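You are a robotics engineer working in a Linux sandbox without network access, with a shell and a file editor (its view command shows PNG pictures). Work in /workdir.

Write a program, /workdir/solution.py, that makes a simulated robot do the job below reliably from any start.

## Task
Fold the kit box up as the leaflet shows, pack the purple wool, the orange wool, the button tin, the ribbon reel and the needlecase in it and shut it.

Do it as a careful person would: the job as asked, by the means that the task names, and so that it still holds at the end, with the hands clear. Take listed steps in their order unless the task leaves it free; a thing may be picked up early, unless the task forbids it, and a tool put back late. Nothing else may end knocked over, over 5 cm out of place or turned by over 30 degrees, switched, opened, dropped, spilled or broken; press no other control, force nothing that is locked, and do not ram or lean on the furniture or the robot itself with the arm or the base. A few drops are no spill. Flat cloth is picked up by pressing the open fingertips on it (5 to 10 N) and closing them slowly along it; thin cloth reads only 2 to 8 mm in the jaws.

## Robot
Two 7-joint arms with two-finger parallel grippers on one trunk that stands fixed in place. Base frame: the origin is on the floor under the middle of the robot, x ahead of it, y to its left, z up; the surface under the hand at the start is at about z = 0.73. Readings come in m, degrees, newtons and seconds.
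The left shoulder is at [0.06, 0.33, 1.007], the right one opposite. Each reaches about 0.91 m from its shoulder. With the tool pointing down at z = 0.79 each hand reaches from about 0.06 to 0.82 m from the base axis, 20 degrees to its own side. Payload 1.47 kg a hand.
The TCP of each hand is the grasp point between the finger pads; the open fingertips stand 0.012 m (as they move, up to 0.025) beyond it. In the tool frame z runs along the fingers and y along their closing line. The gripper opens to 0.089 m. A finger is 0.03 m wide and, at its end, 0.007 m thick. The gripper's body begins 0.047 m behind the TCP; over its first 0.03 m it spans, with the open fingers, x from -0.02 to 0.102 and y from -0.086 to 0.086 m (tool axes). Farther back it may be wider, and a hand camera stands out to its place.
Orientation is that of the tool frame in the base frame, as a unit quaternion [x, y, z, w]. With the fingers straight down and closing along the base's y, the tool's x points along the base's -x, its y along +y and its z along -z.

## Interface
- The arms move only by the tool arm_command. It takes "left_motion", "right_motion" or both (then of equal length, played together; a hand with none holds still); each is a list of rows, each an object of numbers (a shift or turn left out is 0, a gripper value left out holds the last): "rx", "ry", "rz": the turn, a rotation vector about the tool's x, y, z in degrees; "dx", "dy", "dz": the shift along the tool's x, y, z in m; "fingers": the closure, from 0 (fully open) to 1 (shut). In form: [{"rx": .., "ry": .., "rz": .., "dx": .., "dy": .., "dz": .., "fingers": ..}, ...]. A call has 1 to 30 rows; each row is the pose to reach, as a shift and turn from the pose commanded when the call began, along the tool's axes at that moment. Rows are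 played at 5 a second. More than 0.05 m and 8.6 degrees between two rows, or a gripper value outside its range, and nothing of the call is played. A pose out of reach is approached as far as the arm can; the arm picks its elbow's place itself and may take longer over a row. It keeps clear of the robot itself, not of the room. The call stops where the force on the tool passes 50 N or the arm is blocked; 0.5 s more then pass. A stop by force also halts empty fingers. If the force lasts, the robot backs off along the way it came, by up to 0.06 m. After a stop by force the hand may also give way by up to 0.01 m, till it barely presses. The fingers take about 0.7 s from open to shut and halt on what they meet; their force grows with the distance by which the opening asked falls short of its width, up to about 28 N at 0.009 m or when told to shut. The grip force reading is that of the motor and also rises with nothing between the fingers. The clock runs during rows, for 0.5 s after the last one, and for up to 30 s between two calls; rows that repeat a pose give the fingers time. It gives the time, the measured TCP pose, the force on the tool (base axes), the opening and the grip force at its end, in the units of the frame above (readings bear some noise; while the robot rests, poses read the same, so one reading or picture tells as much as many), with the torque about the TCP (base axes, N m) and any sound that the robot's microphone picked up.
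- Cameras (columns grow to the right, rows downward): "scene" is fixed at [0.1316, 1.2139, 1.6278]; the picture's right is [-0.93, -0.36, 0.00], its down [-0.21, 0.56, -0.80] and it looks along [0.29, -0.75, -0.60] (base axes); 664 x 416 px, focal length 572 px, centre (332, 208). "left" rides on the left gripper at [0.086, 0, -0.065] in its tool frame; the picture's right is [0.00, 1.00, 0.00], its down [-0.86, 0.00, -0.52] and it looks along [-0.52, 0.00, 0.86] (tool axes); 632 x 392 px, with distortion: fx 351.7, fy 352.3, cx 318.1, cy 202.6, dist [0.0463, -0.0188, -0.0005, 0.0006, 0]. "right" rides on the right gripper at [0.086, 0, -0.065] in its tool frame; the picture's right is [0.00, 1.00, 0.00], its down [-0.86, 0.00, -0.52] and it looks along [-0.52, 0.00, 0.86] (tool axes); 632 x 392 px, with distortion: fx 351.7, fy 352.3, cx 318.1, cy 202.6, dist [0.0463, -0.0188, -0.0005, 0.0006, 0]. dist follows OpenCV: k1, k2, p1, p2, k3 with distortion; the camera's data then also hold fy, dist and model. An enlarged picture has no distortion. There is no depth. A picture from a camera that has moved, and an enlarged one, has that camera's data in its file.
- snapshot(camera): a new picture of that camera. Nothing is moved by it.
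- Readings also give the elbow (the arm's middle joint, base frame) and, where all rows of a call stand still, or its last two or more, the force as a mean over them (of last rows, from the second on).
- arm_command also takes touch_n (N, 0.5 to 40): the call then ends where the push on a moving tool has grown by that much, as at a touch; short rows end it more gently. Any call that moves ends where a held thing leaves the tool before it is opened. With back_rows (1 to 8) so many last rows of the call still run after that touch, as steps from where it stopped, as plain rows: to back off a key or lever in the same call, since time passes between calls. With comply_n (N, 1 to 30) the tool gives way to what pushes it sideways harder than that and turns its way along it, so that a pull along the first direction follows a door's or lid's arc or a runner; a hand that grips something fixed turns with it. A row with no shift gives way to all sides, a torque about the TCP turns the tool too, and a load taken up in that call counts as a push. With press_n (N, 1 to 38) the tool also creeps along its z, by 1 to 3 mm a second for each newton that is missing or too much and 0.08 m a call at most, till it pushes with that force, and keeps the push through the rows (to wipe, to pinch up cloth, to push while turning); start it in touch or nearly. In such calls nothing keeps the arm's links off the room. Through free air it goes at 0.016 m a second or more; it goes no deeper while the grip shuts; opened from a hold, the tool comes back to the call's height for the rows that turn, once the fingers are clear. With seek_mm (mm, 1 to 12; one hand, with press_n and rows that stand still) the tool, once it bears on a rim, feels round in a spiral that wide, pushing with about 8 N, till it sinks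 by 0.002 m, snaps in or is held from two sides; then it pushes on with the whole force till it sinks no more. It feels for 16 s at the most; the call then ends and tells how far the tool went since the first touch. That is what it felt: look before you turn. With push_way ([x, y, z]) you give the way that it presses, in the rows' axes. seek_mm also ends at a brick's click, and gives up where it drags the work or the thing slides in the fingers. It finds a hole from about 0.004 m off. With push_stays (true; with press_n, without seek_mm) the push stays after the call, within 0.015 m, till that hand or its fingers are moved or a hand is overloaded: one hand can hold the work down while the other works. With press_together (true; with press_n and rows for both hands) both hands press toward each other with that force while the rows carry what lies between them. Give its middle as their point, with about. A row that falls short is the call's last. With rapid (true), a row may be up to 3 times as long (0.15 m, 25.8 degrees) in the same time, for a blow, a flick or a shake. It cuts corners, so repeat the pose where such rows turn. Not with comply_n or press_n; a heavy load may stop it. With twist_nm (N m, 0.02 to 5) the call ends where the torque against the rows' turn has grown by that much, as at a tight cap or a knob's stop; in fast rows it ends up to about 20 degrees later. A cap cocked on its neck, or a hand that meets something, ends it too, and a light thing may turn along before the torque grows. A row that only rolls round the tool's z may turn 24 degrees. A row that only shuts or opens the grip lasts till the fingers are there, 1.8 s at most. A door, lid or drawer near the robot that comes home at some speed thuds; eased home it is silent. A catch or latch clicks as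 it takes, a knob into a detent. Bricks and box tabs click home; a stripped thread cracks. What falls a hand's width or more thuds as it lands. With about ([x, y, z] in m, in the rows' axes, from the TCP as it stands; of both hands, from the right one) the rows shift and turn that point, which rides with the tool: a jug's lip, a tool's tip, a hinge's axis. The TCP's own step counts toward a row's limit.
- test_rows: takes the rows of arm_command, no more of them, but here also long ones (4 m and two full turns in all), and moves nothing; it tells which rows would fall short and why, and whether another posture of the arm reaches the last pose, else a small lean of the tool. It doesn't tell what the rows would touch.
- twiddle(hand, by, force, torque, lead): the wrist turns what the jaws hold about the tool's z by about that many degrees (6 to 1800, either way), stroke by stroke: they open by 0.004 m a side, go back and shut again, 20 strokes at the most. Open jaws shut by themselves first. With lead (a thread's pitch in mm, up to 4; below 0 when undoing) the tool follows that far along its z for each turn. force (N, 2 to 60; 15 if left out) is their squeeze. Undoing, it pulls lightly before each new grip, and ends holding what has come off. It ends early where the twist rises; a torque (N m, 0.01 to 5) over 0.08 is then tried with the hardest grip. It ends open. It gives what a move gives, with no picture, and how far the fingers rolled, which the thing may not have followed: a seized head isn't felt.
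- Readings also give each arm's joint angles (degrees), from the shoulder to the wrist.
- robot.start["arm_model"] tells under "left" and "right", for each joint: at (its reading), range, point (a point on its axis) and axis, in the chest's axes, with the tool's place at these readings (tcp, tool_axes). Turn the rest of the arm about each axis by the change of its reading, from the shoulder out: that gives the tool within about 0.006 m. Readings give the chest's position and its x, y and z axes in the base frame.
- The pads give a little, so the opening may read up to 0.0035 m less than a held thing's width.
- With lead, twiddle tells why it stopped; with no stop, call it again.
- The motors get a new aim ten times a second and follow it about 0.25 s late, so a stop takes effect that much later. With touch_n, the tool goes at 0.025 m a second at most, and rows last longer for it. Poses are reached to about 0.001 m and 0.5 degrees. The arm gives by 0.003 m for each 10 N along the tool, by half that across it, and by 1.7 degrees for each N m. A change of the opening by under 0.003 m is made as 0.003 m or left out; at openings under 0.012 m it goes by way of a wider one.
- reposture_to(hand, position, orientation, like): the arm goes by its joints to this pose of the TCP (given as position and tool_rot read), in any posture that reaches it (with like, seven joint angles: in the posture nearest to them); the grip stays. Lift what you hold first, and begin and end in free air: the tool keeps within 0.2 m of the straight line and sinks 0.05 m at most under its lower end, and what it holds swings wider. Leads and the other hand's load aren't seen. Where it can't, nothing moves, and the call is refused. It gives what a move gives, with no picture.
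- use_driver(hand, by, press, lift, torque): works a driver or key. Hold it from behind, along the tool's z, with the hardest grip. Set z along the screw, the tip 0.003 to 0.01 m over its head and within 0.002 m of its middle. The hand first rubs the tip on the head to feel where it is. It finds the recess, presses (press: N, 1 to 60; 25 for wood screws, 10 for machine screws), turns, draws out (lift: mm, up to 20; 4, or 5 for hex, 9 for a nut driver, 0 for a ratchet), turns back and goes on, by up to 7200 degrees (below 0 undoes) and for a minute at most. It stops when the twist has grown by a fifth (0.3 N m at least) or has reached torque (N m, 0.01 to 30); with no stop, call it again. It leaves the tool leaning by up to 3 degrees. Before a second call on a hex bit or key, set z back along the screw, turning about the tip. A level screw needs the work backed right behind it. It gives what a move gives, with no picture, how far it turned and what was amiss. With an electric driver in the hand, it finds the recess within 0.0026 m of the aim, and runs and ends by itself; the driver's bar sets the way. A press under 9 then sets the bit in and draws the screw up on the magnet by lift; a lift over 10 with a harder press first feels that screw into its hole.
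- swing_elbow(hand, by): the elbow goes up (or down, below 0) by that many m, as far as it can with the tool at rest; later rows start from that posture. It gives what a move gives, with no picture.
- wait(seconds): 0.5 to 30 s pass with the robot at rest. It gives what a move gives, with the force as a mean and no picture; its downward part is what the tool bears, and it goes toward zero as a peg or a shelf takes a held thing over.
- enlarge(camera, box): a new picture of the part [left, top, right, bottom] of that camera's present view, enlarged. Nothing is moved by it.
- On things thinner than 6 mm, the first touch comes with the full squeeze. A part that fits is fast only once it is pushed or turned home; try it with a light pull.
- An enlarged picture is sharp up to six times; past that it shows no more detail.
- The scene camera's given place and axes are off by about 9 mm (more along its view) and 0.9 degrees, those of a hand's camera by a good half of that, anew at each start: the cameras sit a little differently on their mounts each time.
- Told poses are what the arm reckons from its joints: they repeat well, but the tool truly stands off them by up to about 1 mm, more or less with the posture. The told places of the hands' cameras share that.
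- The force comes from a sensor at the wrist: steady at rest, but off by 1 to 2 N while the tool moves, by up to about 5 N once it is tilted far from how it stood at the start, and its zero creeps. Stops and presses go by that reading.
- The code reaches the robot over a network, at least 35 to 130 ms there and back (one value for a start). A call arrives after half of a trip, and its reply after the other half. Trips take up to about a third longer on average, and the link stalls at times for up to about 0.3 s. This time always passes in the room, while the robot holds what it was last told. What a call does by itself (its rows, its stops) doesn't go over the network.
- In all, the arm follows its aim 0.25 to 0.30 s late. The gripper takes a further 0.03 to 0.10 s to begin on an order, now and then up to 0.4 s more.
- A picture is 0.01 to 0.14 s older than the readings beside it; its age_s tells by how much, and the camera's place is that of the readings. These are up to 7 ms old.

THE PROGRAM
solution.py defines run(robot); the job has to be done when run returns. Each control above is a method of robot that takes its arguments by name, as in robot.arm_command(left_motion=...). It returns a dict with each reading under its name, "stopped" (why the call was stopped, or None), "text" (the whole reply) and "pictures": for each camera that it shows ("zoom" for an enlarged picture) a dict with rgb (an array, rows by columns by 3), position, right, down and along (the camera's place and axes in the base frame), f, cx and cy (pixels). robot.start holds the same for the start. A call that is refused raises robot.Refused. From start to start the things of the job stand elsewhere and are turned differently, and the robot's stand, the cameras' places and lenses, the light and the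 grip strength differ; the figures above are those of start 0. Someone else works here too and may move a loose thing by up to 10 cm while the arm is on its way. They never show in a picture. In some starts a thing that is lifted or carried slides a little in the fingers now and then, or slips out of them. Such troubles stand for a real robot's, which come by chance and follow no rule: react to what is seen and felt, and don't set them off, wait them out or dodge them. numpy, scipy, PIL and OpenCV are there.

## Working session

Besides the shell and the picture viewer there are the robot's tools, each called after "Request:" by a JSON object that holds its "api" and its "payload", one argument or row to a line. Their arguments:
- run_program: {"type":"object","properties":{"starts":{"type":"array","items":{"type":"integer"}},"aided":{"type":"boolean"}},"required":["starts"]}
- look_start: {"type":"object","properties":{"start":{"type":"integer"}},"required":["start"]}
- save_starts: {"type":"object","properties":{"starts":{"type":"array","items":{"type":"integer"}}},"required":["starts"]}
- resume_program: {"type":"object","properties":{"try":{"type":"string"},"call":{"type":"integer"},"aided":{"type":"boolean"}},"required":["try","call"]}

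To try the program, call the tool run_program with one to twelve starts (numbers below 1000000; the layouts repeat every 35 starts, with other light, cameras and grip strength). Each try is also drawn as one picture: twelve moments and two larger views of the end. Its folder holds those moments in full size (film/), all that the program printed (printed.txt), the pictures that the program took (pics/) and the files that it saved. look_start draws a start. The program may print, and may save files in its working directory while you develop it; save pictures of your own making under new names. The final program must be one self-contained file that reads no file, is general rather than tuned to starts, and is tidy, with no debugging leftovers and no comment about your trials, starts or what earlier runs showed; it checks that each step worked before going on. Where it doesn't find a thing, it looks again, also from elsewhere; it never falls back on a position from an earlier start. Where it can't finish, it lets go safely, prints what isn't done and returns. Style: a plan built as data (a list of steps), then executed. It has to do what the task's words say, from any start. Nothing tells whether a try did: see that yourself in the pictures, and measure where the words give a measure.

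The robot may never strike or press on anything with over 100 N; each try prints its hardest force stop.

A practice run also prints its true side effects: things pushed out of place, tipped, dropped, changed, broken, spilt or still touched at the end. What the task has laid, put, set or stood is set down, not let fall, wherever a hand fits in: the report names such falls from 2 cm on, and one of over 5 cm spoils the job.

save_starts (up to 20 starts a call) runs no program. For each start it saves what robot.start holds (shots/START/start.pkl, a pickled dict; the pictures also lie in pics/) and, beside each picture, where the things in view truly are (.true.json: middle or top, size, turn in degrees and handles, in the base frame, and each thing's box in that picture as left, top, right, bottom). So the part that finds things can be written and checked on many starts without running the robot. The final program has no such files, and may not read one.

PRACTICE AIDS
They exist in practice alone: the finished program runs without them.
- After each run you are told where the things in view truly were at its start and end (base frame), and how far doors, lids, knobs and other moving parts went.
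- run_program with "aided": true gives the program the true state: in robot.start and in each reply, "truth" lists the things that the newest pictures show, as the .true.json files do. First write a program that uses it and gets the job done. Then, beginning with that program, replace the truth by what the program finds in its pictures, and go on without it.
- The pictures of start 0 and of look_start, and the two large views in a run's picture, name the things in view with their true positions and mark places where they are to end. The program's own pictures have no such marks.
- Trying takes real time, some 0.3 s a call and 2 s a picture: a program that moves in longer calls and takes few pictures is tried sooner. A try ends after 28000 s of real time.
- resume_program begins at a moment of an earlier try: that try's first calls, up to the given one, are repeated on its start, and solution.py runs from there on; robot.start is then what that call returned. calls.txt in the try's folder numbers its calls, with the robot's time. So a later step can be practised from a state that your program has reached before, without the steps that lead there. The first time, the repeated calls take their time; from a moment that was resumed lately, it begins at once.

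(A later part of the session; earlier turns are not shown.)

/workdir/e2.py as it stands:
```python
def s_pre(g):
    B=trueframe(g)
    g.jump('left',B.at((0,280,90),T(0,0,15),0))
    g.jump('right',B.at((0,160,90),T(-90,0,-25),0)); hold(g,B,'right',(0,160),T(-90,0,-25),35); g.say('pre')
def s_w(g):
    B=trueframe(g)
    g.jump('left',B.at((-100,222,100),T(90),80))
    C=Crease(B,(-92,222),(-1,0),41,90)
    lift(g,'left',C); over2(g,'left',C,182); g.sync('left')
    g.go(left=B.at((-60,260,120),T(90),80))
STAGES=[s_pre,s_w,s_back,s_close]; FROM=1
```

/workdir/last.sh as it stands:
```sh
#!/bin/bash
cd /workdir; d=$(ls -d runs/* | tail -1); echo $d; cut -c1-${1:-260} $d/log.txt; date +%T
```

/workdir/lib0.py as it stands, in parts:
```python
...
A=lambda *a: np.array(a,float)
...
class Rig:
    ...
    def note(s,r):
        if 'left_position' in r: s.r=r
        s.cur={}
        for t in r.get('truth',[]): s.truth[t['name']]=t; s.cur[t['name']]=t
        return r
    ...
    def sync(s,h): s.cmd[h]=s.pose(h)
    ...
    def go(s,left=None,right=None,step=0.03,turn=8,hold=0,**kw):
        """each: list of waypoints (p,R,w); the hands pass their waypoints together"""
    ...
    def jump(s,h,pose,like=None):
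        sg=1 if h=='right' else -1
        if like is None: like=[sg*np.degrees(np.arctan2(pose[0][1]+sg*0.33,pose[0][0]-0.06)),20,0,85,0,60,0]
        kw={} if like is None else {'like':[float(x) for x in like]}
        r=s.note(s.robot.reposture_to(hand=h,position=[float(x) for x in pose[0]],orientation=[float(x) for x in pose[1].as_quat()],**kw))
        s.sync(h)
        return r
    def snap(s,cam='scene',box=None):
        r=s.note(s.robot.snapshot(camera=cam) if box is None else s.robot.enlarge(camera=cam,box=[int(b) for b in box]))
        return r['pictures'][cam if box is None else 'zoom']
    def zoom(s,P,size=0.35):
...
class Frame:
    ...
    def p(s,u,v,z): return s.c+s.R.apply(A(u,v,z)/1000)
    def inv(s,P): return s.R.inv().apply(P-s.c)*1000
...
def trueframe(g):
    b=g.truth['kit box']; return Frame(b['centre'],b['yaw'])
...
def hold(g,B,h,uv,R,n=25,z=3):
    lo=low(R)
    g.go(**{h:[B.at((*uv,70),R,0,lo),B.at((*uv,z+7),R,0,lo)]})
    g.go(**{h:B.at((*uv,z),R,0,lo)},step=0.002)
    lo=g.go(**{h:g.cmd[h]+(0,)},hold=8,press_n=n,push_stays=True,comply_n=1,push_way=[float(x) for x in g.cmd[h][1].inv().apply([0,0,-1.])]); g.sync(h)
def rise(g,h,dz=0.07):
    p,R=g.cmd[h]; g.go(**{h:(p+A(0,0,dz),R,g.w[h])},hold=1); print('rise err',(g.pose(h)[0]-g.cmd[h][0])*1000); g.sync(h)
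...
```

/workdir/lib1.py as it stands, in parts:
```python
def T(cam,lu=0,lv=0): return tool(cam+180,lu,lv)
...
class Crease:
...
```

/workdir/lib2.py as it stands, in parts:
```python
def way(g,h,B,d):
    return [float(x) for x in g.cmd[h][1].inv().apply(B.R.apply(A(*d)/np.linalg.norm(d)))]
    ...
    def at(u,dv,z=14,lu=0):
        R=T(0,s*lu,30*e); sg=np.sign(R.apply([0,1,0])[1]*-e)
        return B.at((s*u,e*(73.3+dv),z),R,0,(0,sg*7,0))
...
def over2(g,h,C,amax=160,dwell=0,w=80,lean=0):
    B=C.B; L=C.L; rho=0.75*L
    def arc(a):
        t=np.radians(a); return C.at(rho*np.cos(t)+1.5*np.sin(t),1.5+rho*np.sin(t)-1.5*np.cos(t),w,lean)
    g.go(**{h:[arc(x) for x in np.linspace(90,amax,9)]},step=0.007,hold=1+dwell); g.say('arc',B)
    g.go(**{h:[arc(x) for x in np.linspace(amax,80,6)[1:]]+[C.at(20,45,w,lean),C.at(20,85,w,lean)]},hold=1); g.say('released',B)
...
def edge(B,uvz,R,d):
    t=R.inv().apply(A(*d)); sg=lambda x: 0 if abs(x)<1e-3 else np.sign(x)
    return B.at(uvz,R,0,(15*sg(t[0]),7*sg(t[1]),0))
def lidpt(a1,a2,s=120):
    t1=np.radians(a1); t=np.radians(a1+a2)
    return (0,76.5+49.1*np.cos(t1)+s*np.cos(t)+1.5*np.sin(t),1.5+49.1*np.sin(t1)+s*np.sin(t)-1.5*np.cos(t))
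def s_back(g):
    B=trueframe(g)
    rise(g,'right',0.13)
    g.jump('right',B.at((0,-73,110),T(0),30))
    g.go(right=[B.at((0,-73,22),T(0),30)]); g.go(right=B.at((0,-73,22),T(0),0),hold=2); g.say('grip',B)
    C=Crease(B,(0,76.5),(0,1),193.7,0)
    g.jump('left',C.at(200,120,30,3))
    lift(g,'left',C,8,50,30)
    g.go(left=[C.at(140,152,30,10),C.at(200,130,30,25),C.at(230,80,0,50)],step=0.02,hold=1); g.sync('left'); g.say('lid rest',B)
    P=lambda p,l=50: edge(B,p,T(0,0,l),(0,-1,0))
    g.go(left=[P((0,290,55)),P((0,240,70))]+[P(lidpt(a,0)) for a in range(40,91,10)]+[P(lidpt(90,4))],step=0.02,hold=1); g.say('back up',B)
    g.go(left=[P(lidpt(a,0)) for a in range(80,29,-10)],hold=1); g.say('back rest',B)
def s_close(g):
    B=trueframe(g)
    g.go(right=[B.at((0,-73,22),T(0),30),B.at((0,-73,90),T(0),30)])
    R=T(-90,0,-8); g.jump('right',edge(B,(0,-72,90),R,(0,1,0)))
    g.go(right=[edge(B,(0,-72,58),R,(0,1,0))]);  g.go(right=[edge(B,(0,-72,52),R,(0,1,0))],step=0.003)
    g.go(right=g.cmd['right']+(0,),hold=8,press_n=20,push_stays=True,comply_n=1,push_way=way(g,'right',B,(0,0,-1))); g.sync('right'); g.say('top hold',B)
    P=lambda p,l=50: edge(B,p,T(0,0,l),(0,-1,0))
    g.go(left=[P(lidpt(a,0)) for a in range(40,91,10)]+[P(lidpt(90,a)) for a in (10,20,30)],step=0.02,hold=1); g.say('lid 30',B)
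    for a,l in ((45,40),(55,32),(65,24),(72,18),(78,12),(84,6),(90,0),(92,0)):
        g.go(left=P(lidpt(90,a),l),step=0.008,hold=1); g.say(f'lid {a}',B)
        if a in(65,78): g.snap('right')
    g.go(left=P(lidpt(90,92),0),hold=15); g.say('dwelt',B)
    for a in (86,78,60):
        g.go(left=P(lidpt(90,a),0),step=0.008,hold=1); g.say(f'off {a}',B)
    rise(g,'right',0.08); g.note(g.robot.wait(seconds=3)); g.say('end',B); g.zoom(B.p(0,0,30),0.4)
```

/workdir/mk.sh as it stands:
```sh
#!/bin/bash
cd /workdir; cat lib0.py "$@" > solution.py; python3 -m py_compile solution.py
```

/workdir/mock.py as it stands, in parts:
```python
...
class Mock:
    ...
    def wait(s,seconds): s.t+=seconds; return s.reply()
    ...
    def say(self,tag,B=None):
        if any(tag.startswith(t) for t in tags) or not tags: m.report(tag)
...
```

```bash
cd /workdir && python3 - <<'EOF'
s=open('lib2.py').read()
i=s.index("    P=lambda p,l=50: edge(B,p,T(0,0,l),(0,-1,0))\n    g.go(left=[P(lidpt(a,0)) for a in range(40,91,10)]+[P(lidpt(90,a))")
s=s[:i]+'''    def P(a1,a2,l=50):
        t=np.radians(a1+a2); return edge(B,lidpt(a1,a2,105),T(0,0,l),(0,-np.sin(t),np.cos(t)))
    g.go(left=[P(a,0) for a in range(30,91,10)]+[P(90,a) for a in (10,20,30)],step=0.02,hold=1); g.say('lid 30',B)
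    for a,l in ((45,42),(55,36),(65,30),(72,26),(78,24),(84,22),(90,22),(92,22)):
        g.go(left=P(90,a,l),step=0.008,hold=1); g.say(f'lid {a}',B)
        if a in(65,78): g.snap('left')
    g.go(left=P(90,92,22),hold=15); g.say('dwelt',B)
    for a in (86,78,60):
        g.go(left=P(90,a,22),step=0.008,hold=1); g.say(f'off {a}',B)
    rise(g,'right',0.08); g.note(g.robot.wait(seconds=3)); g.say('end',B); g.zoom(B.p(0,0,30),0.4)
'''
open('lib2.py','w').write(s)
EOF
./mk.sh lib1.py lib2.py e2.py;  python3 mock.py 0.493 0.081 -5 'lid 30' 'lid 65' 'lid 92' top end | tail -4
```

```text
lid 30                 t=  73 gap   90 | l reach 440 j4  54 low  94 | r reach 437 j7  51 low 106
lid 65                 t=  77 gap   31 | l reach 404 j4  53 low 136 | r reach 437 j7  51 low 106
lid 92                 t=  83 gap   11 | l reach 409 j4  55 low  96 | r reach 437 j7  51 low 106
end                    t=  96 gap    9 | l reach 409 j4  55 low  96 | r reach 450 j7  50 low 106
```

Request:
{"api": "resume_program", "payload": {
  "try": "040_start8",
  "call": 123,
  "aided": true
}}

```text
start 8: the program ran to its end; ended at 376 s after 56 calls; force stops 0; side effects: none; picture: runs/041_start8/film.png
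truly, at the start (base frame, m): kit box middle [0.447, 0.132, 0.731], turned 24.0 degrees; purple wool middle [0.614, -0.101, 0.739], turned 137.0 degrees; kit box inside top [0.446, 0.134, 0.733], turned 24.0 degrees; orange wool middle [0.764, -0.165, 0.739], turned -13.0 degrees; button tin middle [0.55, -0.238, 0.739], turned 137.0 degrees; ribbon reel middle [0.687, -0.264, 0.738], turned 145.0 degrees; needlecase middle [0.83, -0.079, 0.738], turned 155.0 degrees; kit box front wall middle [0.488, 0.039, 0.731], turned to -0.0 degrees (shut 90.0, open 0.0); kit box wall top middle [0.499, 0.014, 0.731], turned to -0.0 degrees (shut 90.0, open 0.0); kit box left side middle [0.336, 0.083, 0.731], turned to 0.0 degrees (shut 90.0, open 0.0); kit box back wall middle [0.406, 0.225, 0.731], turned to -0.0 degrees (shut 90.0, open 0.0); kit box right side middle [0.558, 0.181, 0.731], turned to 0.0 degrees (shut 90.0, open 0.0); kit box inner wall middle [0.51, -0.011, 0.731], turned to -0.0 degrees (shut 90.0, open 0.0); kit box left front ear middle [0.377, -0.01, 0.731], turned to -0.0 degrees (shut 90.0, open 0.0); kit box right front ear middle [0.599, 0.087, 0.731], turned to -0.0 degrees (shut 90.0, open 0.0); kit box left back ear middle [0.296, 0.176, 0.731], turned to 0.0 degrees (shut 90.0, open 0.0)
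truly, at the end (base frame, m): kit box middle [0.488, 0.081, 0.731], turned -5.0 degrees; purple wool middle [0.614, -0.101, 0.739], turned 137.0 degrees; kit box inside top [0.488, 0.083, 0.733], turned -5.0 degrees; orange wool middle [0.764, -0.165, 0.739], turned -13.0 degrees; button tin middle [0.55, -0.238, 0.739], turned 137.0 degrees; needlecase middle [0.83, -0.079, 0.738], turned 155.0 degrees; kit box wall top middle [0.481, 0.008, 0.781], turned to 88.5 degrees (shut 90.0, open 0.0); kit box front wall middle [0.48, 0.005, 0.756], turned to 89.4 degrees (shut 90.0, open 0.0); kit box inner wall middle [0.481, 0.012, 0.757], turned to 90.7 degrees (shut 90.0, open 0.0); kit box right front ear middle [0.548, 0.002, 0.756], turned to 89.6 degrees (shut 90.0, open 0.0); kit box right side middle [0.583, 0.072, 0.756], turned to 90.4 degrees (shut 90.0, open 0.0); kit box left side middle [0.392, 0.09, 0.756], turned to 90.4 degrees (shut 90.0, open 0.0); kit box right back ear middle [0.563, 0.15, 0.756], turned to 84.8 degrees (shut 90.0, open 0.0); kit box left back ear middle [0.426, 0.162, 0.756], turned to 86.4 degrees (shut 90.0, open 0.0); kit box back wall middle [0.497, 0.182, 0.733], turned to 2.8 degrees (shut 90.0, open 0.0); kit box lid middle [0.506, 0.276, 0.75], turned to 10.4 degrees (shut 90.0, open 0.0)
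truly, parts that move: kit box front wall turns from 90 (shut) to 0 (open) degrees: -0 at the start, -0 to 90.4 on the way, 89.4 at the end; kit box wall top turns from 90 (shut) to 0 (open) degrees: -0 at the start, -0 to 88.8 on the way, 88.5 at the end; kit box left side turns from 90 (shut) to 0 (open) degrees: 0 at the start, 0 to 90.5 on the way, 90.4 at the end; kit box back wall turns from 90 (shut) to 0 (open) degrees: -0 at the start, -0.2 to 4.2 on the way, 2.8 at the end; kit box right side turns from 90 (shut) to 0 (open) degrees: 0 at the start, 0 to 90.5 on the way, 90.4 at the end; kit box inner wall turns from 90 (shut) to 0 (open) degrees: -0 at the start, -0 to 91.9 on the way, 90.7 at the end; kit box left front ear turns from 90 (shut) to 0 (open) degrees: -0 at the start, -0 to 89.9 on the way, 89.6 at the end; kit box right front ear turns from 90 (shut) to 0 (open) degrees: -0 at the start, -0 to 89.9 on the way, 89.6 at the end
```

```bash
cd /workdir && ./last.sh 200; python3 mont.py -1 2 632 last4
```

```text
runs/041_start8
== s_w
table 0.6
[281] edge: L -7.3,-1.3,7.0 R -1.4,-0.9,34.9 BW=-0 IW=91 LBE=87 LLW=0 LS=90 L=0 LF=101 RBE=85 RLW=77 RS=90 [0.493, 0.081, 0.732] -5.0 tilt 0
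[285] lifted: L -11.8,-0.3,10.1 R -0.6,-0.2,34.4 LLW=58 
[288] arc: L -17.9,-1.0,16.9 R 5.8,5.1,33.8 LLW=172 
[290] released: L - R -1.6,-1.4,36.5 LLW=90 
== s_back
rise err [ -3.5  -3.7 -32.9]
[298] grip: L - R -0.3,-0.1,1.8 FW=90 IW=92 LFE=90 RFE=90 WT=89 [0.49, 0.082, 0.732] -5.0 tilt 0
table 1.6
[308] edge: L 0.0,4.9,1.8 R -0.5,-3.7,1.0 RLW=77 [0.49, 0.079, 0.731] -5.0 tilt 0
[311] lifted: L -0.1,1.4,-0.6 R -0.3,-1.3,0.0 LS=90 L=40 LF=75 [0.49, 0.082, 0.733] -5.0 tilt 1
table 1.3
[318] edge: L 0.1,5.0,1.6 R -0.6,-3.7,1.1 LLW=90 L=0 LF=91 [0.49, 0.079, 0.732] -5.0 tilt 0
[321] lifted: L 0.1,1.4,-0.2 R -0.4,-1.1,0.1 LS=90 L=40 LF=75 [0.489, 0.082, 0.732] -5.0 tilt 1
table 1.5
[327] edge: L 0.1,5.5,2.2 R -0.4,-4.1,1.1 LLW=90 L=0 LF=91 [0.49, 0.079, 0.732] -5.0 tilt 0
[330] lifted: L -0.1,1.5,0.0 R -0.7,-1.5,0.1 LS=90 L=38 LF=75 [0.489, 0.082, 0.733] -5.0 tilt 1
[334] lid rest: L 0.4,-0.3,-0.1 R -0.9,-0.4,0.6 L=8 LF=84 RBE=85 [0.49, 0.082, 0.732] -5.0 tilt 0
[338] back up: L - R -0.9,-0.3,0.5 BW=4 LBE=86 
[340] back rest: L 0.5,-0.2,0.1 R -0.6,-0.1,0.0 LLW=90 L=11 LF=100 RLW=77 
== s_close
[348] top hold: L - R -2.8,-1.3,17.3 FW=89 IW=91 WT=88 [0.49, 0.082, 0.731] -5.0 tilt 0
[352] lid 30: L - R -0.4,-0.9,19.6 BW=4 LBE=86 LS=90 RBE=85 
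[354] lid 45: L - R -0.4,-0.9,19.7  
[356] lid 55: L - R -0.4,-0.9,19.8  
[357] lid 65: L - R -0.4,-0.9,19.7  
[358] lid 72: L - R -0.5,-0.8,19.6 L=11 
[359] lid 78: L - R -0.6,-1.0,19.7  
[361] lid 84: L - R -0.7,-1.1,19.8  
[362] lid 90: L - R -0.6,-1.1,19.8  
[363] lid 92: L - R -0.6,-1.0,19.8  
[367] dwelt: L - R -0.5,-0.9,19.7  
[368] off 86: L - R -0.4,-0.9,19.7  [0.49, 0.083, 0.731] -5.0 tilt 0
[369] off 78: L -0.3,0.6,-0.9 R -0.4,-1.1,19.6  
[371] off 60: L - R -0.5,-0.9,19.7  
rise err [ -3.4   0.4 -11.9]
[376] end: L - R -0.6,0.1,-0.0 BW=3 L=10 [0.488, 0.081, 0.731] -5.0 tilt 0
12:36:29
/workdir/runs/041_start8 4
```

```bash
cd /workdir && sed -n '124,140p' runs/041_start8/calls.txt | tr '\n' ';'; cat >> lib2.py <<'EOF'
def s_back(g,s=WS if 'WS' in globals() else 1):
    B=trueframe(g)
    rise(g,'right',0.13)
    R=T(-90,0,-30)
    g.go(right=B.at((-30*s,0,130),R,0))
    hold(g,B,'right',(-30*s,0),R,25); g.say('hold',B)
    def W(a,w,back=0):
        t=np.radians(a); r=135; d=20
        R=T(-90,0,50-a); p=A(92*s,76.5+r*np.cos(t)-d*np.sin(t),1.5+r*np.sin(t)+d*np.cos(t))
        return B.at(p-R.apply([0,0,back]),R,w)
    g.jump('left',W(0,36,90))
    g.go(left=W(0,36)); g.go(left=W(0,0),hold=1); g.say(f'grip {g.r["left_opening"]}',B)
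    g.go(left=[W(a,0) for a in range(6,91,6)]+[W(92,0)],hold=5); g.say('back up',B)
    g.go(left=[W(a,0) for a in range(86,49,-6)],hold=1); g.say('back down',B)
    g.go(left=[W(50,30),W(50,30),W(50,30,90)],hold=1); g.say('back rest',B)
    g.go(left=[B.at((92*s,300,260),T(-90,0,10),30)]); g.say('away',B)
    g.jump('left',edge(B,(0,290,80),T(0,0,50),(0,-1,0))); g.say('behind',B)
    rise(g,'right',0.11)
s_close0=s_close
EOF
python3 - <<'EOF'
s=open('/workdir/lib2.py').read()
s=s.replace("    g.go(right=[B.at((0,-73,22),T(0),30),B.at((0,-73,90),T(0),30)])\n    R=T(-90,0,-8); g.jump('right',edge(B,(0,-72,90),R,(0,1,0)))","    R=T(-90,0,-8); g.go(right=edge(B,(0,-72,90),R,(0,1,0)))")
open('/workdir/lib2.py','w').write(s)
EOF
sed -i 's/^STAGES.*/STAGES=[s_pre,s_w,s_back,s_close]; FROM=2/' e2.py
for ws in 1 -1; do echo "WS=$ws" > /tmp/ws.py; ./mk.sh /tmp/ws.py lib1.py lib2.py e2.py;  python3 mock.py 0.493 0.081 -5  released grip hold  back away behind 'lid 30' top | tail -9; done
```

```text
124 274.5 s reposture_to;125 276.1 s arm_command;126 277.5 s arm_command;127 278.6 s arm_command;128 280.6 s arm_command;129 284.9 s arm_command;130 287.9 s arm_command;131 290.3 s arm_command;132 291.3 s arm_command;133 293.1 s arm_command;134 295.4 s reposture_to;135 296.5 s arm_command;136 298.1 s arm_command;137 301.2 s reposture_to;138 303.2 s arm_command;139 304.4 s arm_command;140 305.6 s arm_command;grip 0                 t=  45 gap  198 | l reach 550 j7  36 low  47 | r reach 439 j4  63 low  21
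back up                t=  49 gap   18 | l reach 581 j7  45 low  87 | r reach 439 j4  63 low  21
back down              t=  52 gap   25 | l reach 547 j4  75 low 149 | r reach 439 j4  63 low  21
back rest              t=  53 gap   84 | l reach 514 j4  75 low 182 | r reach 439 j4  63 low  21
away                   t=  55 gap  188 | l reach 549 j7  68 low 217 | r reach 439 j4  63 low  21
behind                 t=  58 gap  265 | l reach 482 j4  74 low  86 | r reach 439 j4  63 low  21
top hold               t=  66 gap  255 | l reach 482 j4  74 low  86 | r reach 442 j7  53 low  76
lid 30                 t=  70 gap   90 | l reach 462 j4  54 low  83 | r reach 437 j7  53 low 106
end                    t=  93 gap    9 | l reach 409 j4  54 low  96 | r reach 450 j7  51 low 106
grip 0                 t=  45 gap  198 | l reach 403 j7  19 low  47 | r reach 477 j4  72 low  21
back up                t=  49 gap  -42 | l reach 447 j7  30 low  87 | r reach 477 j4  72 low  21
back down              t=  52 gap   25 | l reach 399 j4  35 low 149 | r reach 477 j4  72 low  21
back rest              t=  53 gap   84 | l reach 354 j4  35 low 182 | r reach 477 j4  72 low  21
away                   t=  55 gap  183 | l reach 401 j4  45 low 217 | r reach 477 j4  72 low  21
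behind                 t=  58 gap  265 | l reach 482 j4  74 low  86 | r reach 477 j4  72 low  21
top hold               t=  66 gap  255 | l reach 482 j4  74 low  86 | r reach 474 j7  53 low  76
lid 30                 t=  70 gap   90 | l reach 462 j4  54 low  83 | r reach 437 j7  53 low 106
end                    t=  93 gap    9 | l reach 409 j4  54 low  96 | r reach 450 j7  51 low 106
```

```bash
cd /workdir && sed -i 's/r=135; d=20/r=125; d=20/; s/(-30\*s,0,130)/(-35*s,-15,130)/; s/(-30\*s,0),R,25/(-35*s,-15),R,25/' lib2.py && ./mk.sh lib1.py lib2.py e2.py;  python3 mock.py 0.493 0.081 -5  grip back | tail -5
```

```text
grip 0                 t=  45 gap   19 | l reach 545 j4  25 low  47 | r reach 578 j7  38 low  21
back up                t=  50 gap   24 | l reach 579 j7  45 low  85 | r reach 429 j4  60 low  21
back down              t=  52 gap   30 | l reach 545 j4  74 low 139 | r reach 429 j4  60 low  21
back rest              t=  54 gap   89 | l reach 512 j4  74 low 175 | r reach 429 j4  60 low  21
end                    t=  93 gap    9 | l reach 549 j4  54 low  83 | r reach 450 j7  51 low  21
```

Request:
{"api": "resume_program", "payload": {
  "try": "041_start8",
  "call": 132,
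  "aided": true
}}

```text
start 8: the program ran to its end; ended at 331 s after 22 calls; force stops 1, the hardest at 56 N; side effects: kit box roll is still touched; kit box lid is still touched; picture: runs/042_start8/film.png
truly, at the start (base frame, m): kit box middle [0.447, 0.132, 0.731], turned 24.0 degrees; purple wool middle [0.614, -0.101, 0.739], turned 137.0 degrees; kit box inside top [0.446, 0.134, 0.733], turned 24.0 degrees; orange wool middle [0.764, -0.165, 0.739], turned -13.0 degrees; button tin middle [0.55, -0.238, 0.739], turned 137.0 degrees; ribbon reel middle [0.687, -0.264, 0.738], turned 145.0 degrees; needlecase middle [0.83, -0.079, 0.738], turned 155.0 degrees; kit box front wall middle [0.488, 0.039, 0.731], turned to -0.0 degrees (shut 90.0, open 0.0); kit box wall top middle [0.499, 0.014, 0.731], turned to -0.0 degrees (shut 90.0, open 0.0); kit box left side middle [0.336, 0.083, 0.731], turned to 0.0 degrees (shut 90.0, open 0.0); kit box back wall middle [0.406, 0.225, 0.731], turned to -0.0 degrees (shut 90.0, open 0.0); kit box right side middle [0.558, 0.181, 0.731], turned to 0.0 degrees (shut 90.0, open 0.0); kit box inner wall middle [0.51, -0.011, 0.731], turned to -0.0 degrees (shut 90.0, open 0.0); kit box left front ear middle [0.377, -0.01, 0.731], turned to -0.0 degrees (shut 90.0, open 0.0); kit box right front ear middle [0.599, 0.087, 0.731], turned to -0.0 degrees (shut 90.0, open 0.0); kit box left back ear middle [0.296, 0.176, 0.731], turned to 0.0 degrees (shut 90.0, open 0.0)
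truly, at the end (base frame, m): kit box middle [0.492, 0.057, 0.731], turned -5.0 degrees; purple wool middle [0.614, -0.101, 0.739], turned 137.0 degrees; button tin middle [0.55, -0.238, 0.739], turned 137.0 degrees; kit box wall top middle [0.485, -0.017, 0.781], turned to 90.1 degrees (shut 90.0, open 0.0); kit box lid flap middle [0.505, 0.203, 0.906], turned to 102.4 degrees (shut 90.0, open 0.0); kit box front wall middle [0.485, -0.02, 0.756], turned to 89.6 degrees (shut 90.0, open 0.0); kit box inner wall middle [0.486, -0.013, 0.756], turned to 89.1 degrees (shut 90.0, open 0.0); kit box lid middle [0.504, 0.184, 0.839], turned to -16.6 degrees (shut 90.0, open 0.0); kit box left lid wing middle [0.41, 0.178, 0.852], turned to 89.6 degrees (shut 90.0, open 0.0); kit box left side middle [0.396, 0.065, 0.756], turned to 90.1 degrees (shut 90.0, open 0.0); kit box right side middle [0.588, 0.048, 0.756], turned to 89.8 degrees (shut 90.0, open 0.0); kit box back wall middle [0.499, 0.139, 0.755], turned to 74.3 degrees (shut 90.0, open 0.0); kit box left back ear middle [0.43, 0.136, 0.756], turned to 88.7 degrees (shut 90.0, open 0.0); kit box right back ear middle [0.567, 0.124, 0.756], turned to 88.6 degrees (shut 90.0, open 0.0); leaflet middle [0.828, 0.272, 0.863], turned -77.0 degrees
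truly, parts that move: kit box front wall turns from 90 (shut) to 0 (open) degrees: -0 at the start, -0 to 89.6 on the way, 89.6 at the end; kit box wall top turns from 90 (shut) to 0 (open) degrees: -0 at the start, -0 to 90.1 on the way, 90.1 at the end; kit box left side turns from 90 (shut) to 0 (open) degrees: 0 at the start, 0 to 90.4 on the way, 90.1 at the end; kit box back wall turns from 90 (shut) to 0 (open) degrees: -0 at the start, -0.2 to 85.7 on the way, 74.3 at the end; kit box right side turns from 90 (shut) to 0 (open) degrees: 0 at the start, 0 to 89.8 on the way, 89.8 at the end; kit box inner wall turns from 90 (shut) to 0 (open) degrees: -0 at the start, -0 to 90.9 on the way, 89.1 at the end; kit box left front ear turns from 90 (shut) to 0 (open) degrees: -0 at the start, -0 to -0 on the way, -0 at the end; kit box right front ear turns from 90 (shut) to 0 (open) degrees: -0 at the start, -0 to -0 on the way, -0 at the end
```

```bash
cd /workdir && ./last.sh 200; python3 mont.py -1 2 632 last4
```

```text
runs/042_start8
== s_back
rise err [ -3.9  -3.7 -32.9]
[300] hold: L - R -3.1,-1.5,21.2 BW=0 IW=91 LBE=87 LLW=90 LS=90 L=-0 LF=101 RBE=85 RLW=77 WT=88 [0.491, 0.077, 0.731] -5.0 tilt 0
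[307] grip 0.003: L -0.0,-0.6,1.1 R -1.6,-0.8,25.4 RLW=90 
[312] back up: L -1.0,1.6,4.4 R -0.4,0.3,24.5 BW=86 LBE=89 L=7 RBE=89 RLW=89 
[314] back down: L -0.1,1.4,2.2 R -0.6,-0.2,24.8 BW=46 LBE=87 L=4 RBE=87 
[316] back rest: L - R -0.4,0.1,24.4 BW=33 L=-0 RBE=86 RLW=77 
[318] away: L 0.2,-0.7,-0.2 R -0.4,-0.6,24.5  
[320] behind: L 0.4,-0.2,-0.2 R -0.7,-0.9,25.0 BW=24 L=-2 LF=102 RBE=85 
rise err [ -4.1  -1.7 -15.4]
== s_close
[327] top hold: L - R -2.5,-1.4,17.5 BW=25 LF=101 [0.489, 0.076, 0.731] -5.0 tilt 0
stopped in row 16 (left hand): the force on the tool passed its limit at 56 N (the readings are from after the stop); the commanded pose is now the measured one
.py", line 366, in s_close
    g.go(left=[P(a,0) for a in range(30,91,10)]+[P(90,a) for a in (10,20,30)],step=0.02,hold=1); g.say('lid 30',B)
    ~~~~^^^^^^^^^^^^^^^^^^^^^^^^^^^^^^^^^^^^^^^^^^^^^^^^^^^^^^^^^^^^^^^^^^^^^^^^^^^^^^^^^^^^^^^
  File "solution.py", line 73, in go
    return s.rows(out,**kw)
           ~~~~~~^^^^^^^^^^
  File "solution.py", line 48, in rows
    if 'force' in r['stopped'] and 'touch_n' not in kw: print(r['stopped']); raise RuntimeError('force')
                                                                             ^^^^^^^^^^^^^^^^^^^^^^^^^^^
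RuntimeError: force

12:40:25
/workdir/runs/042_start8 3
```

```bash
cd /workdir && sed -n '133,160p' runs/042_start8/calls.txt | tr '\n' ';'; cat >> lib2.py <<'EOF'
def unhold(g,h,dz=0.08):
    g.sync(h); g.go(**{h:g.cmd[h]+(0,)},hold=5,press_n=1,comply_n=1,push_way=[float(x) for x in g.cmd[h][1].inv().apply([0,0,-1.])]); g.say('eased'); g.sync(h); rise(g,h,dz)
RP=T(-90,0,55)
def pushpose(B,a1,a2,s=110):
    t=np.radians(a1+a2); n=A(0,np.sin(t),-np.cos(t))
    return B.at(A(*lidpt(a1,a2,s))+n*15*abs(RP.apply([1,0,0])@n),RP,0)
def s_close(g):
    B=trueframe(g)
    g.jump('left',B.at((0,300,60),RP,0))
    unhold(g,'right',0.11); g.say('free',B); B=trueframe(g)
    R=T(-90,0,-8); g.go(right=edge(B,(0,-72,90),R,(0,1,0)))
    g.go(right=[edge(B,(0,-72,58),R,(0,1,0))]);  g.go(right=[edge(B,(0,-72,52),R,(0,1,0))],step=0.003)
    g.go(right=g.cmd['right']+(0,),hold=8,press_n=20,push_stays=True,comply_n=1,push_way=way(g,'right',B,(0,0,-1))); g.sync('right'); g.say('top hold',B)
    P=lambda a1,a2: pushpose(B,a1,a2)
    g.go(left=[B.at((0,295,19),RP,0),B.at((0,240,19),RP,0)]+[P(a,0) for a in range(20,91,10)],step=0.02,hold=1); g.say('lid 0',B)
    for a in (15,30,45,55,65,72,78,84,90,92):
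        g.go(left=P(90,a),step=0.008,hold=1); g.say(f'lid {a}',B)
        if a in(65,78): g.snap('left')
    g.go(left=P(90,92),hold=15); g.say('dwelt',B)
    for a in (86,78,60):
        g.go(left=P(90,a),step=0.008,hold=1); g.say(f'off {a}',B)
    unhold(g,'right',0.08); g.note(g.robot.wait(seconds=3)); g.say('end',B); g.zoom(B.p(0,0,30),0.4)
EOF
sed -i 's/^STAGES.*/STAGES=[s_pre,s_w,s_back,s_close]; FROM=3/' e2.py
python3 - <<'EOF'
s=open('/workdir/lib2.py').read()
s=s.replace("""    g.jump('left',edge(B,(0,290,80),T(0,0,50),(0,-1,0))); g.say('behind',B)
    rise(g,'right',0.11)
""","")
open('/workdir/lib2.py','w').write(s)
EOF
./mk.sh lib1.py lib2.py e2.py;  python3 mock.py 0.493 0.081 -5  away free top 'lid 0' 'lid 45' 'lid 92' | tail -6
```

```text
133 293.1 s arm_command;134 295.3 s arm_command;135 296.6 s arm_command;136 298.0 s arm_command;137 300.4 s arm_command;138 304.1 s reposture_to;139 305.4 s arm_command;140 307.0 s arm_command;141 311.7 s arm_command;142 313.9 s arm_command;143 315.9 s arm_command;144 317.7 s arm_command;145 320.0 s reposture_to;146 321.6 s arm_command;147 322.7 s arm_command;148 323.7 s arm_command;149 324.7 s arm_command;150 327.1 s arm_command;151 330.6 s arm_command;152 330.7 s snapshot;153 330.7 s snapshot;154 330.8 s snapshot;free                   t=  62 gap  280 | l reach 497 j7  25 low  80 | r reach 429 j4  58 low  21
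top hold               t=  67 gap  336 | l reach 497 j7  25 low  80 | r reach 442 j7  53 low 106
lid 0                  t=  73 gap  142 | l reach 497 j7  24 low  39 | r reach 437 j7  53 low 106
lid 45                 t=  78 gap   58 | l reach 409 j7  41 low 152 | r reach 437 j7  53 low 106
lid 92                 t=  86 gap   32 | l reach 411 j7  33 low  81 | r reach 437 j7  53 low 106
end                    t= 100 gap   32 | l reach 411 j7  33 low  81 | r reach 450 j7  51 low 106
```

Request:
{"api": "resume_program", "payload": {
  "try": "042_start8",
  "call": 144,
  "aided": true
}}

```text
start 8: the program ran to its end; ended at 342 s after 16 calls; force stops 1, the hardest at 53 N; side effects: kit box roll is still touched; kit box lid is still touched; picture: runs/043_start8/film.png
truly, at the start (base frame, m): kit box middle [0.447, 0.132, 0.731], turned 24.0 degrees; purple wool middle [0.614, -0.101, 0.739], turned 137.0 degrees; kit box inside top [0.446, 0.134, 0.733], turned 24.0 degrees; orange wool middle [0.764, -0.165, 0.739], turned -13.0 degrees; button tin middle [0.55, -0.238, 0.739], turned 137.0 degrees; ribbon reel middle [0.687, -0.264, 0.738], turned 145.0 degrees; needlecase middle [0.83, -0.079, 0.738], turned 155.0 degrees; kit box front wall middle [0.488, 0.039, 0.731], turned to -0.0 degrees (shut 90.0, open 0.0); kit box wall top middle [0.499, 0.014, 0.731], turned to -0.0 degrees (shut 90.0, open 0.0); kit box left side middle [0.336, 0.083, 0.731], turned to 0.0 degrees (shut 90.0, open 0.0); kit box back wall middle [0.406, 0.225, 0.731], turned to -0.0 degrees (shut 90.0, open 0.0); kit box right side middle [0.558, 0.181, 0.731], turned to 0.0 degrees (shut 90.0, open 0.0); kit box inner wall middle [0.51, -0.011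, 0.731], turned to -0.0 degrees (shut 90.0, open 0.0); kit box left front ear middle [0.377, -0.01, 0.731], turned to -0.0 degrees (shut 90.0, open 0.0); kit box right front ear middle [0.599, 0.087, 0.731], turned to -0.0 degrees (shut 90.0, open 0.0); kit box left back ear middle [0.296, 0.176, 0.731], turned to 0.0 degrees (shut 90.0, open 0.0)
truly, at the end (base frame, m): kit box middle [0.496, 0.062, 0.731], turned -10.0 degrees; purple wool middle [0.614, -0.101, 0.739], turned 137.0 degrees; orange wool middle [0.764, -0.165, 0.739], turned -13.0 degrees; ribbon reel middle [0.687, -0.264, 0.738], turned 145.0 degrees; kit box wall top middle [0.483, -0.011, 0.781], turned to 88.4 degrees (shut 90.0, open 0.0); kit box lid middle [0.501, 0.09, 0.834], turned to 40.7 degrees (shut 90.0, open 0.0); kit box front wall middle [0.483, -0.014, 0.756], turned to 89.4 degrees (shut 90.0, open 0.0); kit box inner wall middle [0.484, -0.007, 0.757], turned to 90.7 degrees (shut 90.0, open 0.0); kit box lid flap middle [0.491, 0.031, 0.872], turned to 101.1 degrees (shut 90.0, open 0.0); kit box left lid wing middle [0.408, 0.091, 0.824], turned to 89.6 degrees (shut 90.0, open 0.0); kit box right lid wing middle [0.594, 0.057, 0.825], turned to 74.3 degrees (shut 90.0, open 0.0); kit box back wall middle [0.51, 0.137, 0.756], turned to 90.7 degrees (shut 90.0, open 0.0); kit box right side middle [0.592, 0.044, 0.756], turned to 89.1 degrees (shut 90.0, open 0.0); kit box left side middle [0.402, 0.079, 0.756], turned to 90.3 degrees (shut 90.0, open 0.0); kit box left back ear middle [0.441, 0.143, 0.756], turned to 96.8 degrees (shut 90.0, open 0.0); kit box right back ear middle [0.577, 0.118, 0.756], turned to 96.7 degrees (shut 90.0, open 0.0)
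truly, parts that move: kit box front wall turns from 90 (shut) to 0 (open) degrees: -0 at the start, -0 to 89.4 on the way, 89.4 at the end; kit box wall top turns from 90 (shut) to 0 (open) degrees: -0 at the start, -0 to 88.5 on the way, 88.4 at the end; kit box left side turns from 90 (shut) to 0 (open) degrees: 0 at the start, 0 to 90.4 on the way, 90.3 at the end; kit box back wall turns from 90 (shut) to 0 (open) degrees: -0 at the start, -0.2 to 91 on the way, 90.7 at the end; kit box right side turns from 90 (shut) to 0 (open) degrees: 0 at the start, 0 to 89.1 on the way, 89.1 at the end; kit box inner wall turns from 90 (shut) to 0 (open) degrees: -0 at the start, -0 to 90.9 on the way, 90.7 at the end; kit box left front ear turns from 90 (shut) to 0 (open) degrees: -0 at the start, -0 to -0 on the way, -0 at the end; kit box right front ear turns from 90 (shut) to 0 (open) degrees: -0 at the start, -0 to -0 on the way, -0 at the end
```

```bash
cd /workdir && ./last.sh 200; python3 mont.py -1 2 632 last4
```

```text
runs/043_start8
== s_close
[321] eased: L - R 1.3,0.6,5.8 BW=33 IW=91 LBE=87 LLW=90 LS=90 L=-0 LF=101 RBE=86 RLW=77 WT=88 [0.488, 0.076, 0.731] -6.0 tilt 0
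rise err [-0.9 -0.3 -0.3]
[323] free: L - R -0.6,-0.2,-0.3  
[328] top hold: L - R -2.9,-1.7,17.5  [0.489, 0.076, 0.731] -6.0 tilt 0
[334] lid 0: L 0.4,0.5,-0.4 R -1.3,-2.1,20.5 BW=84 LBE=89 L=6 RBE=89 [0.489, 0.076, 0.733] -6.0 tilt 1
[336] lid 15: L 0.7,1.0,0.0 R -1.5,-2.6,20.6 BW=90 LBE=90 L=12 RBE=90 [0.489, 0.076, 0.734] -6.0 tilt 2
[337] lid 30: L 0.8,1.2,0.1 R -1.4,-2.7,20.2 L=28 
[339] lid 45: L -2.0,5.8,6.0 R -1.4,-3.1,20.4 BW=91 L=41 RLW=76 
[340] lid 55: L -5.1,20.1,22.9 R -1.1,-7.0,21.0 LBE=101 RBE=101 RLW=74 [0.492, 0.072, 0.733] -8.0 tilt 1
stopped in row 4 (left hand): the force on the tool passed its limit at 53 N (the readings are from after the stop); the commanded pose is now the measured one
 i>=FROM: print('==',f.__name__); f(g)
                                                ~^^^
  File "solution.py", line 407, in s_close
    g.go(left=P(90,a),step=0.008,hold=1); g.say(f'lid {a}',B)
    ~~~~^^^^^^^^^^^^^^^^^^^^^^^^^^^^^^^^
  File "solution.py", line 73, in go
    return s.rows(out,**kw)
           ~~~~~~^^^^^^^^^^
  File "solution.py", line 48, in rows
    if 'force' in r['stopped'] and 'touch_n' not in kw: print(r['stopped']); raise RuntimeError('force')
                                                                             ^^^^^^^^^^^^^^^^^^^^^^^^^^^
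RuntimeError: force

12:43:30
/workdir/runs/043_start8 3
```

```bash
cd /workdir && cat >> e2.py <<'EOF'
def s_w2(g):
    B=trueframe(g)
    C=Crease(B,(92,222),(1,0),41,90)
    g.go(left=[C.at(30,100),C.at(30,28)]); over2(g,'left',C,185); g.sync('left')
    g.go(left=B.at((60,260,120),T(90),80))
STAGES=[s_pre,s_w,s_w2,s_back,s_close]; FROM=2
EOF
./mk.sh lib1.py lib2.py e2.py;  python3 mock.py 0.493 0.081 -5  released | tail -3
```

```text
released               t=  29 gap   19 | l reach 409 j4  25 low  55 | r reach 575 j7  38 low  31
released               t=  38 gap   19 | l reach 463 j4  40 low  56 | r reach 574 j7  48 low  31
end                    t= 109 gap   24 | l reach 579 j7  24 low  39 | r reach 578 j7  43 low  21
```

Request:
{"api": "resume_program", "payload": {
  "try": "041_start8",
  "call": 132,
  "aided": true
}}

```text
start 8: the program ran to its end; ended at 375 s after 45 calls; force stops 0; side effects: kit box lid is still touched; picture: runs/044_start8/film.png
truly, at the start (base frame, m): kit box middle [0.447, 0.132, 0.731], turned 24.0 degrees; purple wool middle [0.614, -0.101, 0.739], turned 137.0 degrees; kit box inside top [0.446, 0.134, 0.733], turned 24.0 degrees; orange wool middle [0.764, -0.165, 0.739], turned -13.0 degrees; button tin middle [0.55, -0.238, 0.739], turned 137.0 degrees; ribbon reel middle [0.687, -0.264, 0.738], turned 145.0 degrees; needlecase middle [0.83, -0.079, 0.738], turned 155.0 degrees; kit box front wall middle [0.488, 0.039, 0.731], turned to -0.0 degrees (shut 90.0, open 0.0); kit box wall top middle [0.499, 0.014, 0.731], turned to -0.0 degrees (shut 90.0, open 0.0); kit box left side middle [0.336, 0.083, 0.731], turned to 0.0 degrees (shut 90.0, open 0.0); kit box back wall middle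 [0.406, 0.225, 0.731], turned to -0.0 degrees (shut 90.0, open 0.0); kit box right side middle [0.558, 0.181, 0.731], turned to 0.0 degrees (shut 90.0, open 0.0); kit box inner wall middle [0.51, -0.011, 0.731], turned to -0.0 degrees (shut 90.0, open 0.0); kit box left front ear middle [0.377, -0.01, 0.731], turned to -0.0 degrees (shut 90.0, open 0.0); kit box right front ear middle [0.599, 0.087, 0.731], turned to -0.0 degrees (shut 90.0, open 0.0); kit box left back ear middle [0.296, 0.176, 0.731], turned to 0.0 degrees (shut 90.0, open 0.0)
truly, at the end (base frame, m): kit box middle [0.488, 0.076, 0.731], turned -6.0 degrees; purple wool middle [0.614, -0.101, 0.739], turned 137.0 degrees; kit box inside top [0.488, 0.077, 0.733], turned -6.0 degrees; button tin middle [0.55, -0.238, 0.739], turned 137.0 degrees; ribbon reel middle [0.687, -0.264, 0.738], turned 145.0 degrees; needlecase middle [0.83, -0.079, 0.738], turned 155.0 degrees; kit box lid middle [0.49, 0.095, 0.815], turned to 67.5 degrees (shut 90.0, open 0.0); kit box lid flap middle [0.483, 0.026, 0.83], turned to 100.9 degrees (shut 90.0, open 0.0); kit box wall top middle [0.48, 0.003, 0.781], turned to 88.4 degrees (shut 90.0, open 0.0); kit box right lid wing middle [0.581, 0.074, 0.8], turned to 88.1 degrees (shut 90.0, open 0.0); kit box left lid wing middle [0.397, 0.092, 0.8], turned to 89.6 degrees (shut 90.0, open 0.0); kit box back wall middle [0.496, 0.155, 0.756], turned to 83.8 degrees (shut 90.0, open 0.0); kit box inner wall middle [0.481, 0.006, 0.757], turned to 90.8 degrees (shut 90.0, open 0.0); kit box front wall middle [0.48, -0.001, 0.756], turned to 89.4 degrees (shut 90.0, open 0.0); kit box right side middle [0.584, 0.066, 0.756], turned to 90.1 degrees (shut 90.0, open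 0.0); kit box left side middle [0.392, 0.085, 0.756], turned to 90.3 degrees (shut 90.0, open 0.0)
truly, parts that move: kit box front wall turns from 90 (shut) to 0 (open) degrees: -0 at the start, -0 to 89.4 on the way, 89.4 at the end; kit box wall top turns from 90 (shut) to 0 (open) degrees: -0 at the start, -0 to 88.4 on the way, 88.4 at the end; kit box left side turns from 90 (shut) to 0 (open) degrees: 0 at the start, 0 to 90.4 on the way, 90.3 at the end; kit box back wall turns from 90 (shut) to 0 (open) degrees: -0 at the start, -0.2 to 90.5 on the way, 83.8 at the end; kit box right side turns from 90 (shut) to 0 (open) degrees: 0 at the start, 0 to 90.1 on the way, 90.1 at the end; kit box inner wall turns from 90 (shut) to 0 (open) degrees: -0 at the start, -0 to 90.9 on the way, 90.8 at the end; kit box left front ear turns from 90 (shut) to 0 (open) degrees: -0 at the start, -0 to -0 on the way, -0 at the end; kit box right front ear turns from 90 (shut) to 0 (open) degrees: -0 at the start, -0 to -0 on the way, -0 at the end
```

```bash
cd /workdir && ./last.sh 200; python3 mont.py -1 2 632 last4
```

```text
runs/044_start8
== s_w2
[297] arc: L 7.7,0.4,7.9 R -4.0,-3.3,36.6 BW=-0 IW=91 LBE=87 LLW=90 LS=90 L=0 LF=101 RBE=85 RLW=170 WT=88 [0.493, 0.081, 0.732] -5.0 tilt 0
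[299] released: L - R -1.1,-0.6,34.9 RLW=88 
== s_back
rise err [ -3.5  -4.3 -31.9]
[311] hold: L - R -2.8,-1.9,21.1  [0.49, 0.077, 0.731] -5.0 tilt 0
[318] grip 0.003: L -0.3,-0.4,0.0 R -1.8,-0.8,25.7 RLW=90 
[323] back up: L -0.7,1.7,3.1 R -1.3,-0.5,25.3 BW=87 LBE=89 L=6 RBE=89 RLW=89 [0.491, 0.077, 0.731] -5.0 tilt 0
[325] back down: L 0.7,2.5,2.7 R -1.4,-1.0,25.5 BW=46 LBE=87 L=4 RBE=87 RLW=90 [0.491, 0.077, 0.731] -6.0 tilt 0
[327] back rest: L - R -1.1,-0.7,25.5 BW=34 L=0 RBE=86 RLW=88 
[330] away: L - R -1.3,-0.6,25.4  
== s_close
[333] eased: L - R 1.5,1.0,5.9 BW=33 [0.488, 0.076, 0.731] -6.0 tilt 0
rise err [-0.4 -0.6 -0.3]
[335] free: L - R -  
[341] top hold: L - R -2.7,-1.6,17.8  
[346] lid 0: L 0.5,0.8,-0.3 R -1.1,-1.8,20.3 BW=84 LBE=89 L=6 RBE=89 [0.488, 0.076, 0.733] -6.0 tilt 1
[348] lid 15: L 0.8,1.1,0.2 R -1.5,-2.5,20.6 BW=90 LBE=90 L=12 RBE=90 [0.489, 0.076, 0.733] -6.0 tilt 1
[350] lid 30: L 1.1,1.4,0.4 R -1.3,-2.7,20.8 L=28 [0.489, 0.076, 0.734] -6.0 tilt 2
[351] lid 45: L 0.0,1.8,0.6 R -1.3,-2.2,20.6 L=44 [0.489, 0.076, 0.733] -6.0 tilt 2
[353] lid 55: L 0.5,1.1,0.3 R -1.0,-1.2,20.2 L=54 [0.489, 0.076, 0.732] -6.0 tilt 1
[354] lid 65: L -0.0,1.1,0.9 R -0.8,-1.1,20.1 L=64 [0.489, 0.076, 0.732] -6.0 tilt 0
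[355] lid 72: L 1.0,0.4,1.0 R -1.1,-1.1,20.2 L=71 [0.489, 0.076, 0.731] -6.0 tilt 0
[357] lid 78: L 0.4,0.6,0.8 R -1.0,-1.1,20.2 L=77 
[358] lid 84: L 0.6,0.2,0.6 R -1.0,-1.3,20.3 L=83 
[359] lid 90: L 0.4,0.1,0.8 R -1.0,-1.2,20.3 L=89 
[360] lid 92: L 0.8,-0.0,0.8 R -1.0,-1.2,20.2 L=91 
[364] dwelt: L 0.6,0.0,0.6 R -1.0,-1.1,20.2  
[365] off 86: L 0.7,-0.1,0.2 R -1.1,-1.2,20.0 BW=88 L=88 
[366] off 78: L 0.4,0.1,0.3 R -1.1,-1.2,20.3 BW=86 LBE=89 L=82 RBE=89 
[368] off 60: L 0.4,0.1,0.2 R -1.1,-1.2,20.4 BW=84 L=68 
[370] eased: L - R 0.3,-0.2,4.4  [0.488, 0.076, 0.731] -6.0 tilt 0
rise err [0.5 0.  0.4]
[374] end: L 0.4,-0.1,0.2 R -0.6,-0.1,-0.0  
12:46:13
/workdir/runs/044_start8 4
```

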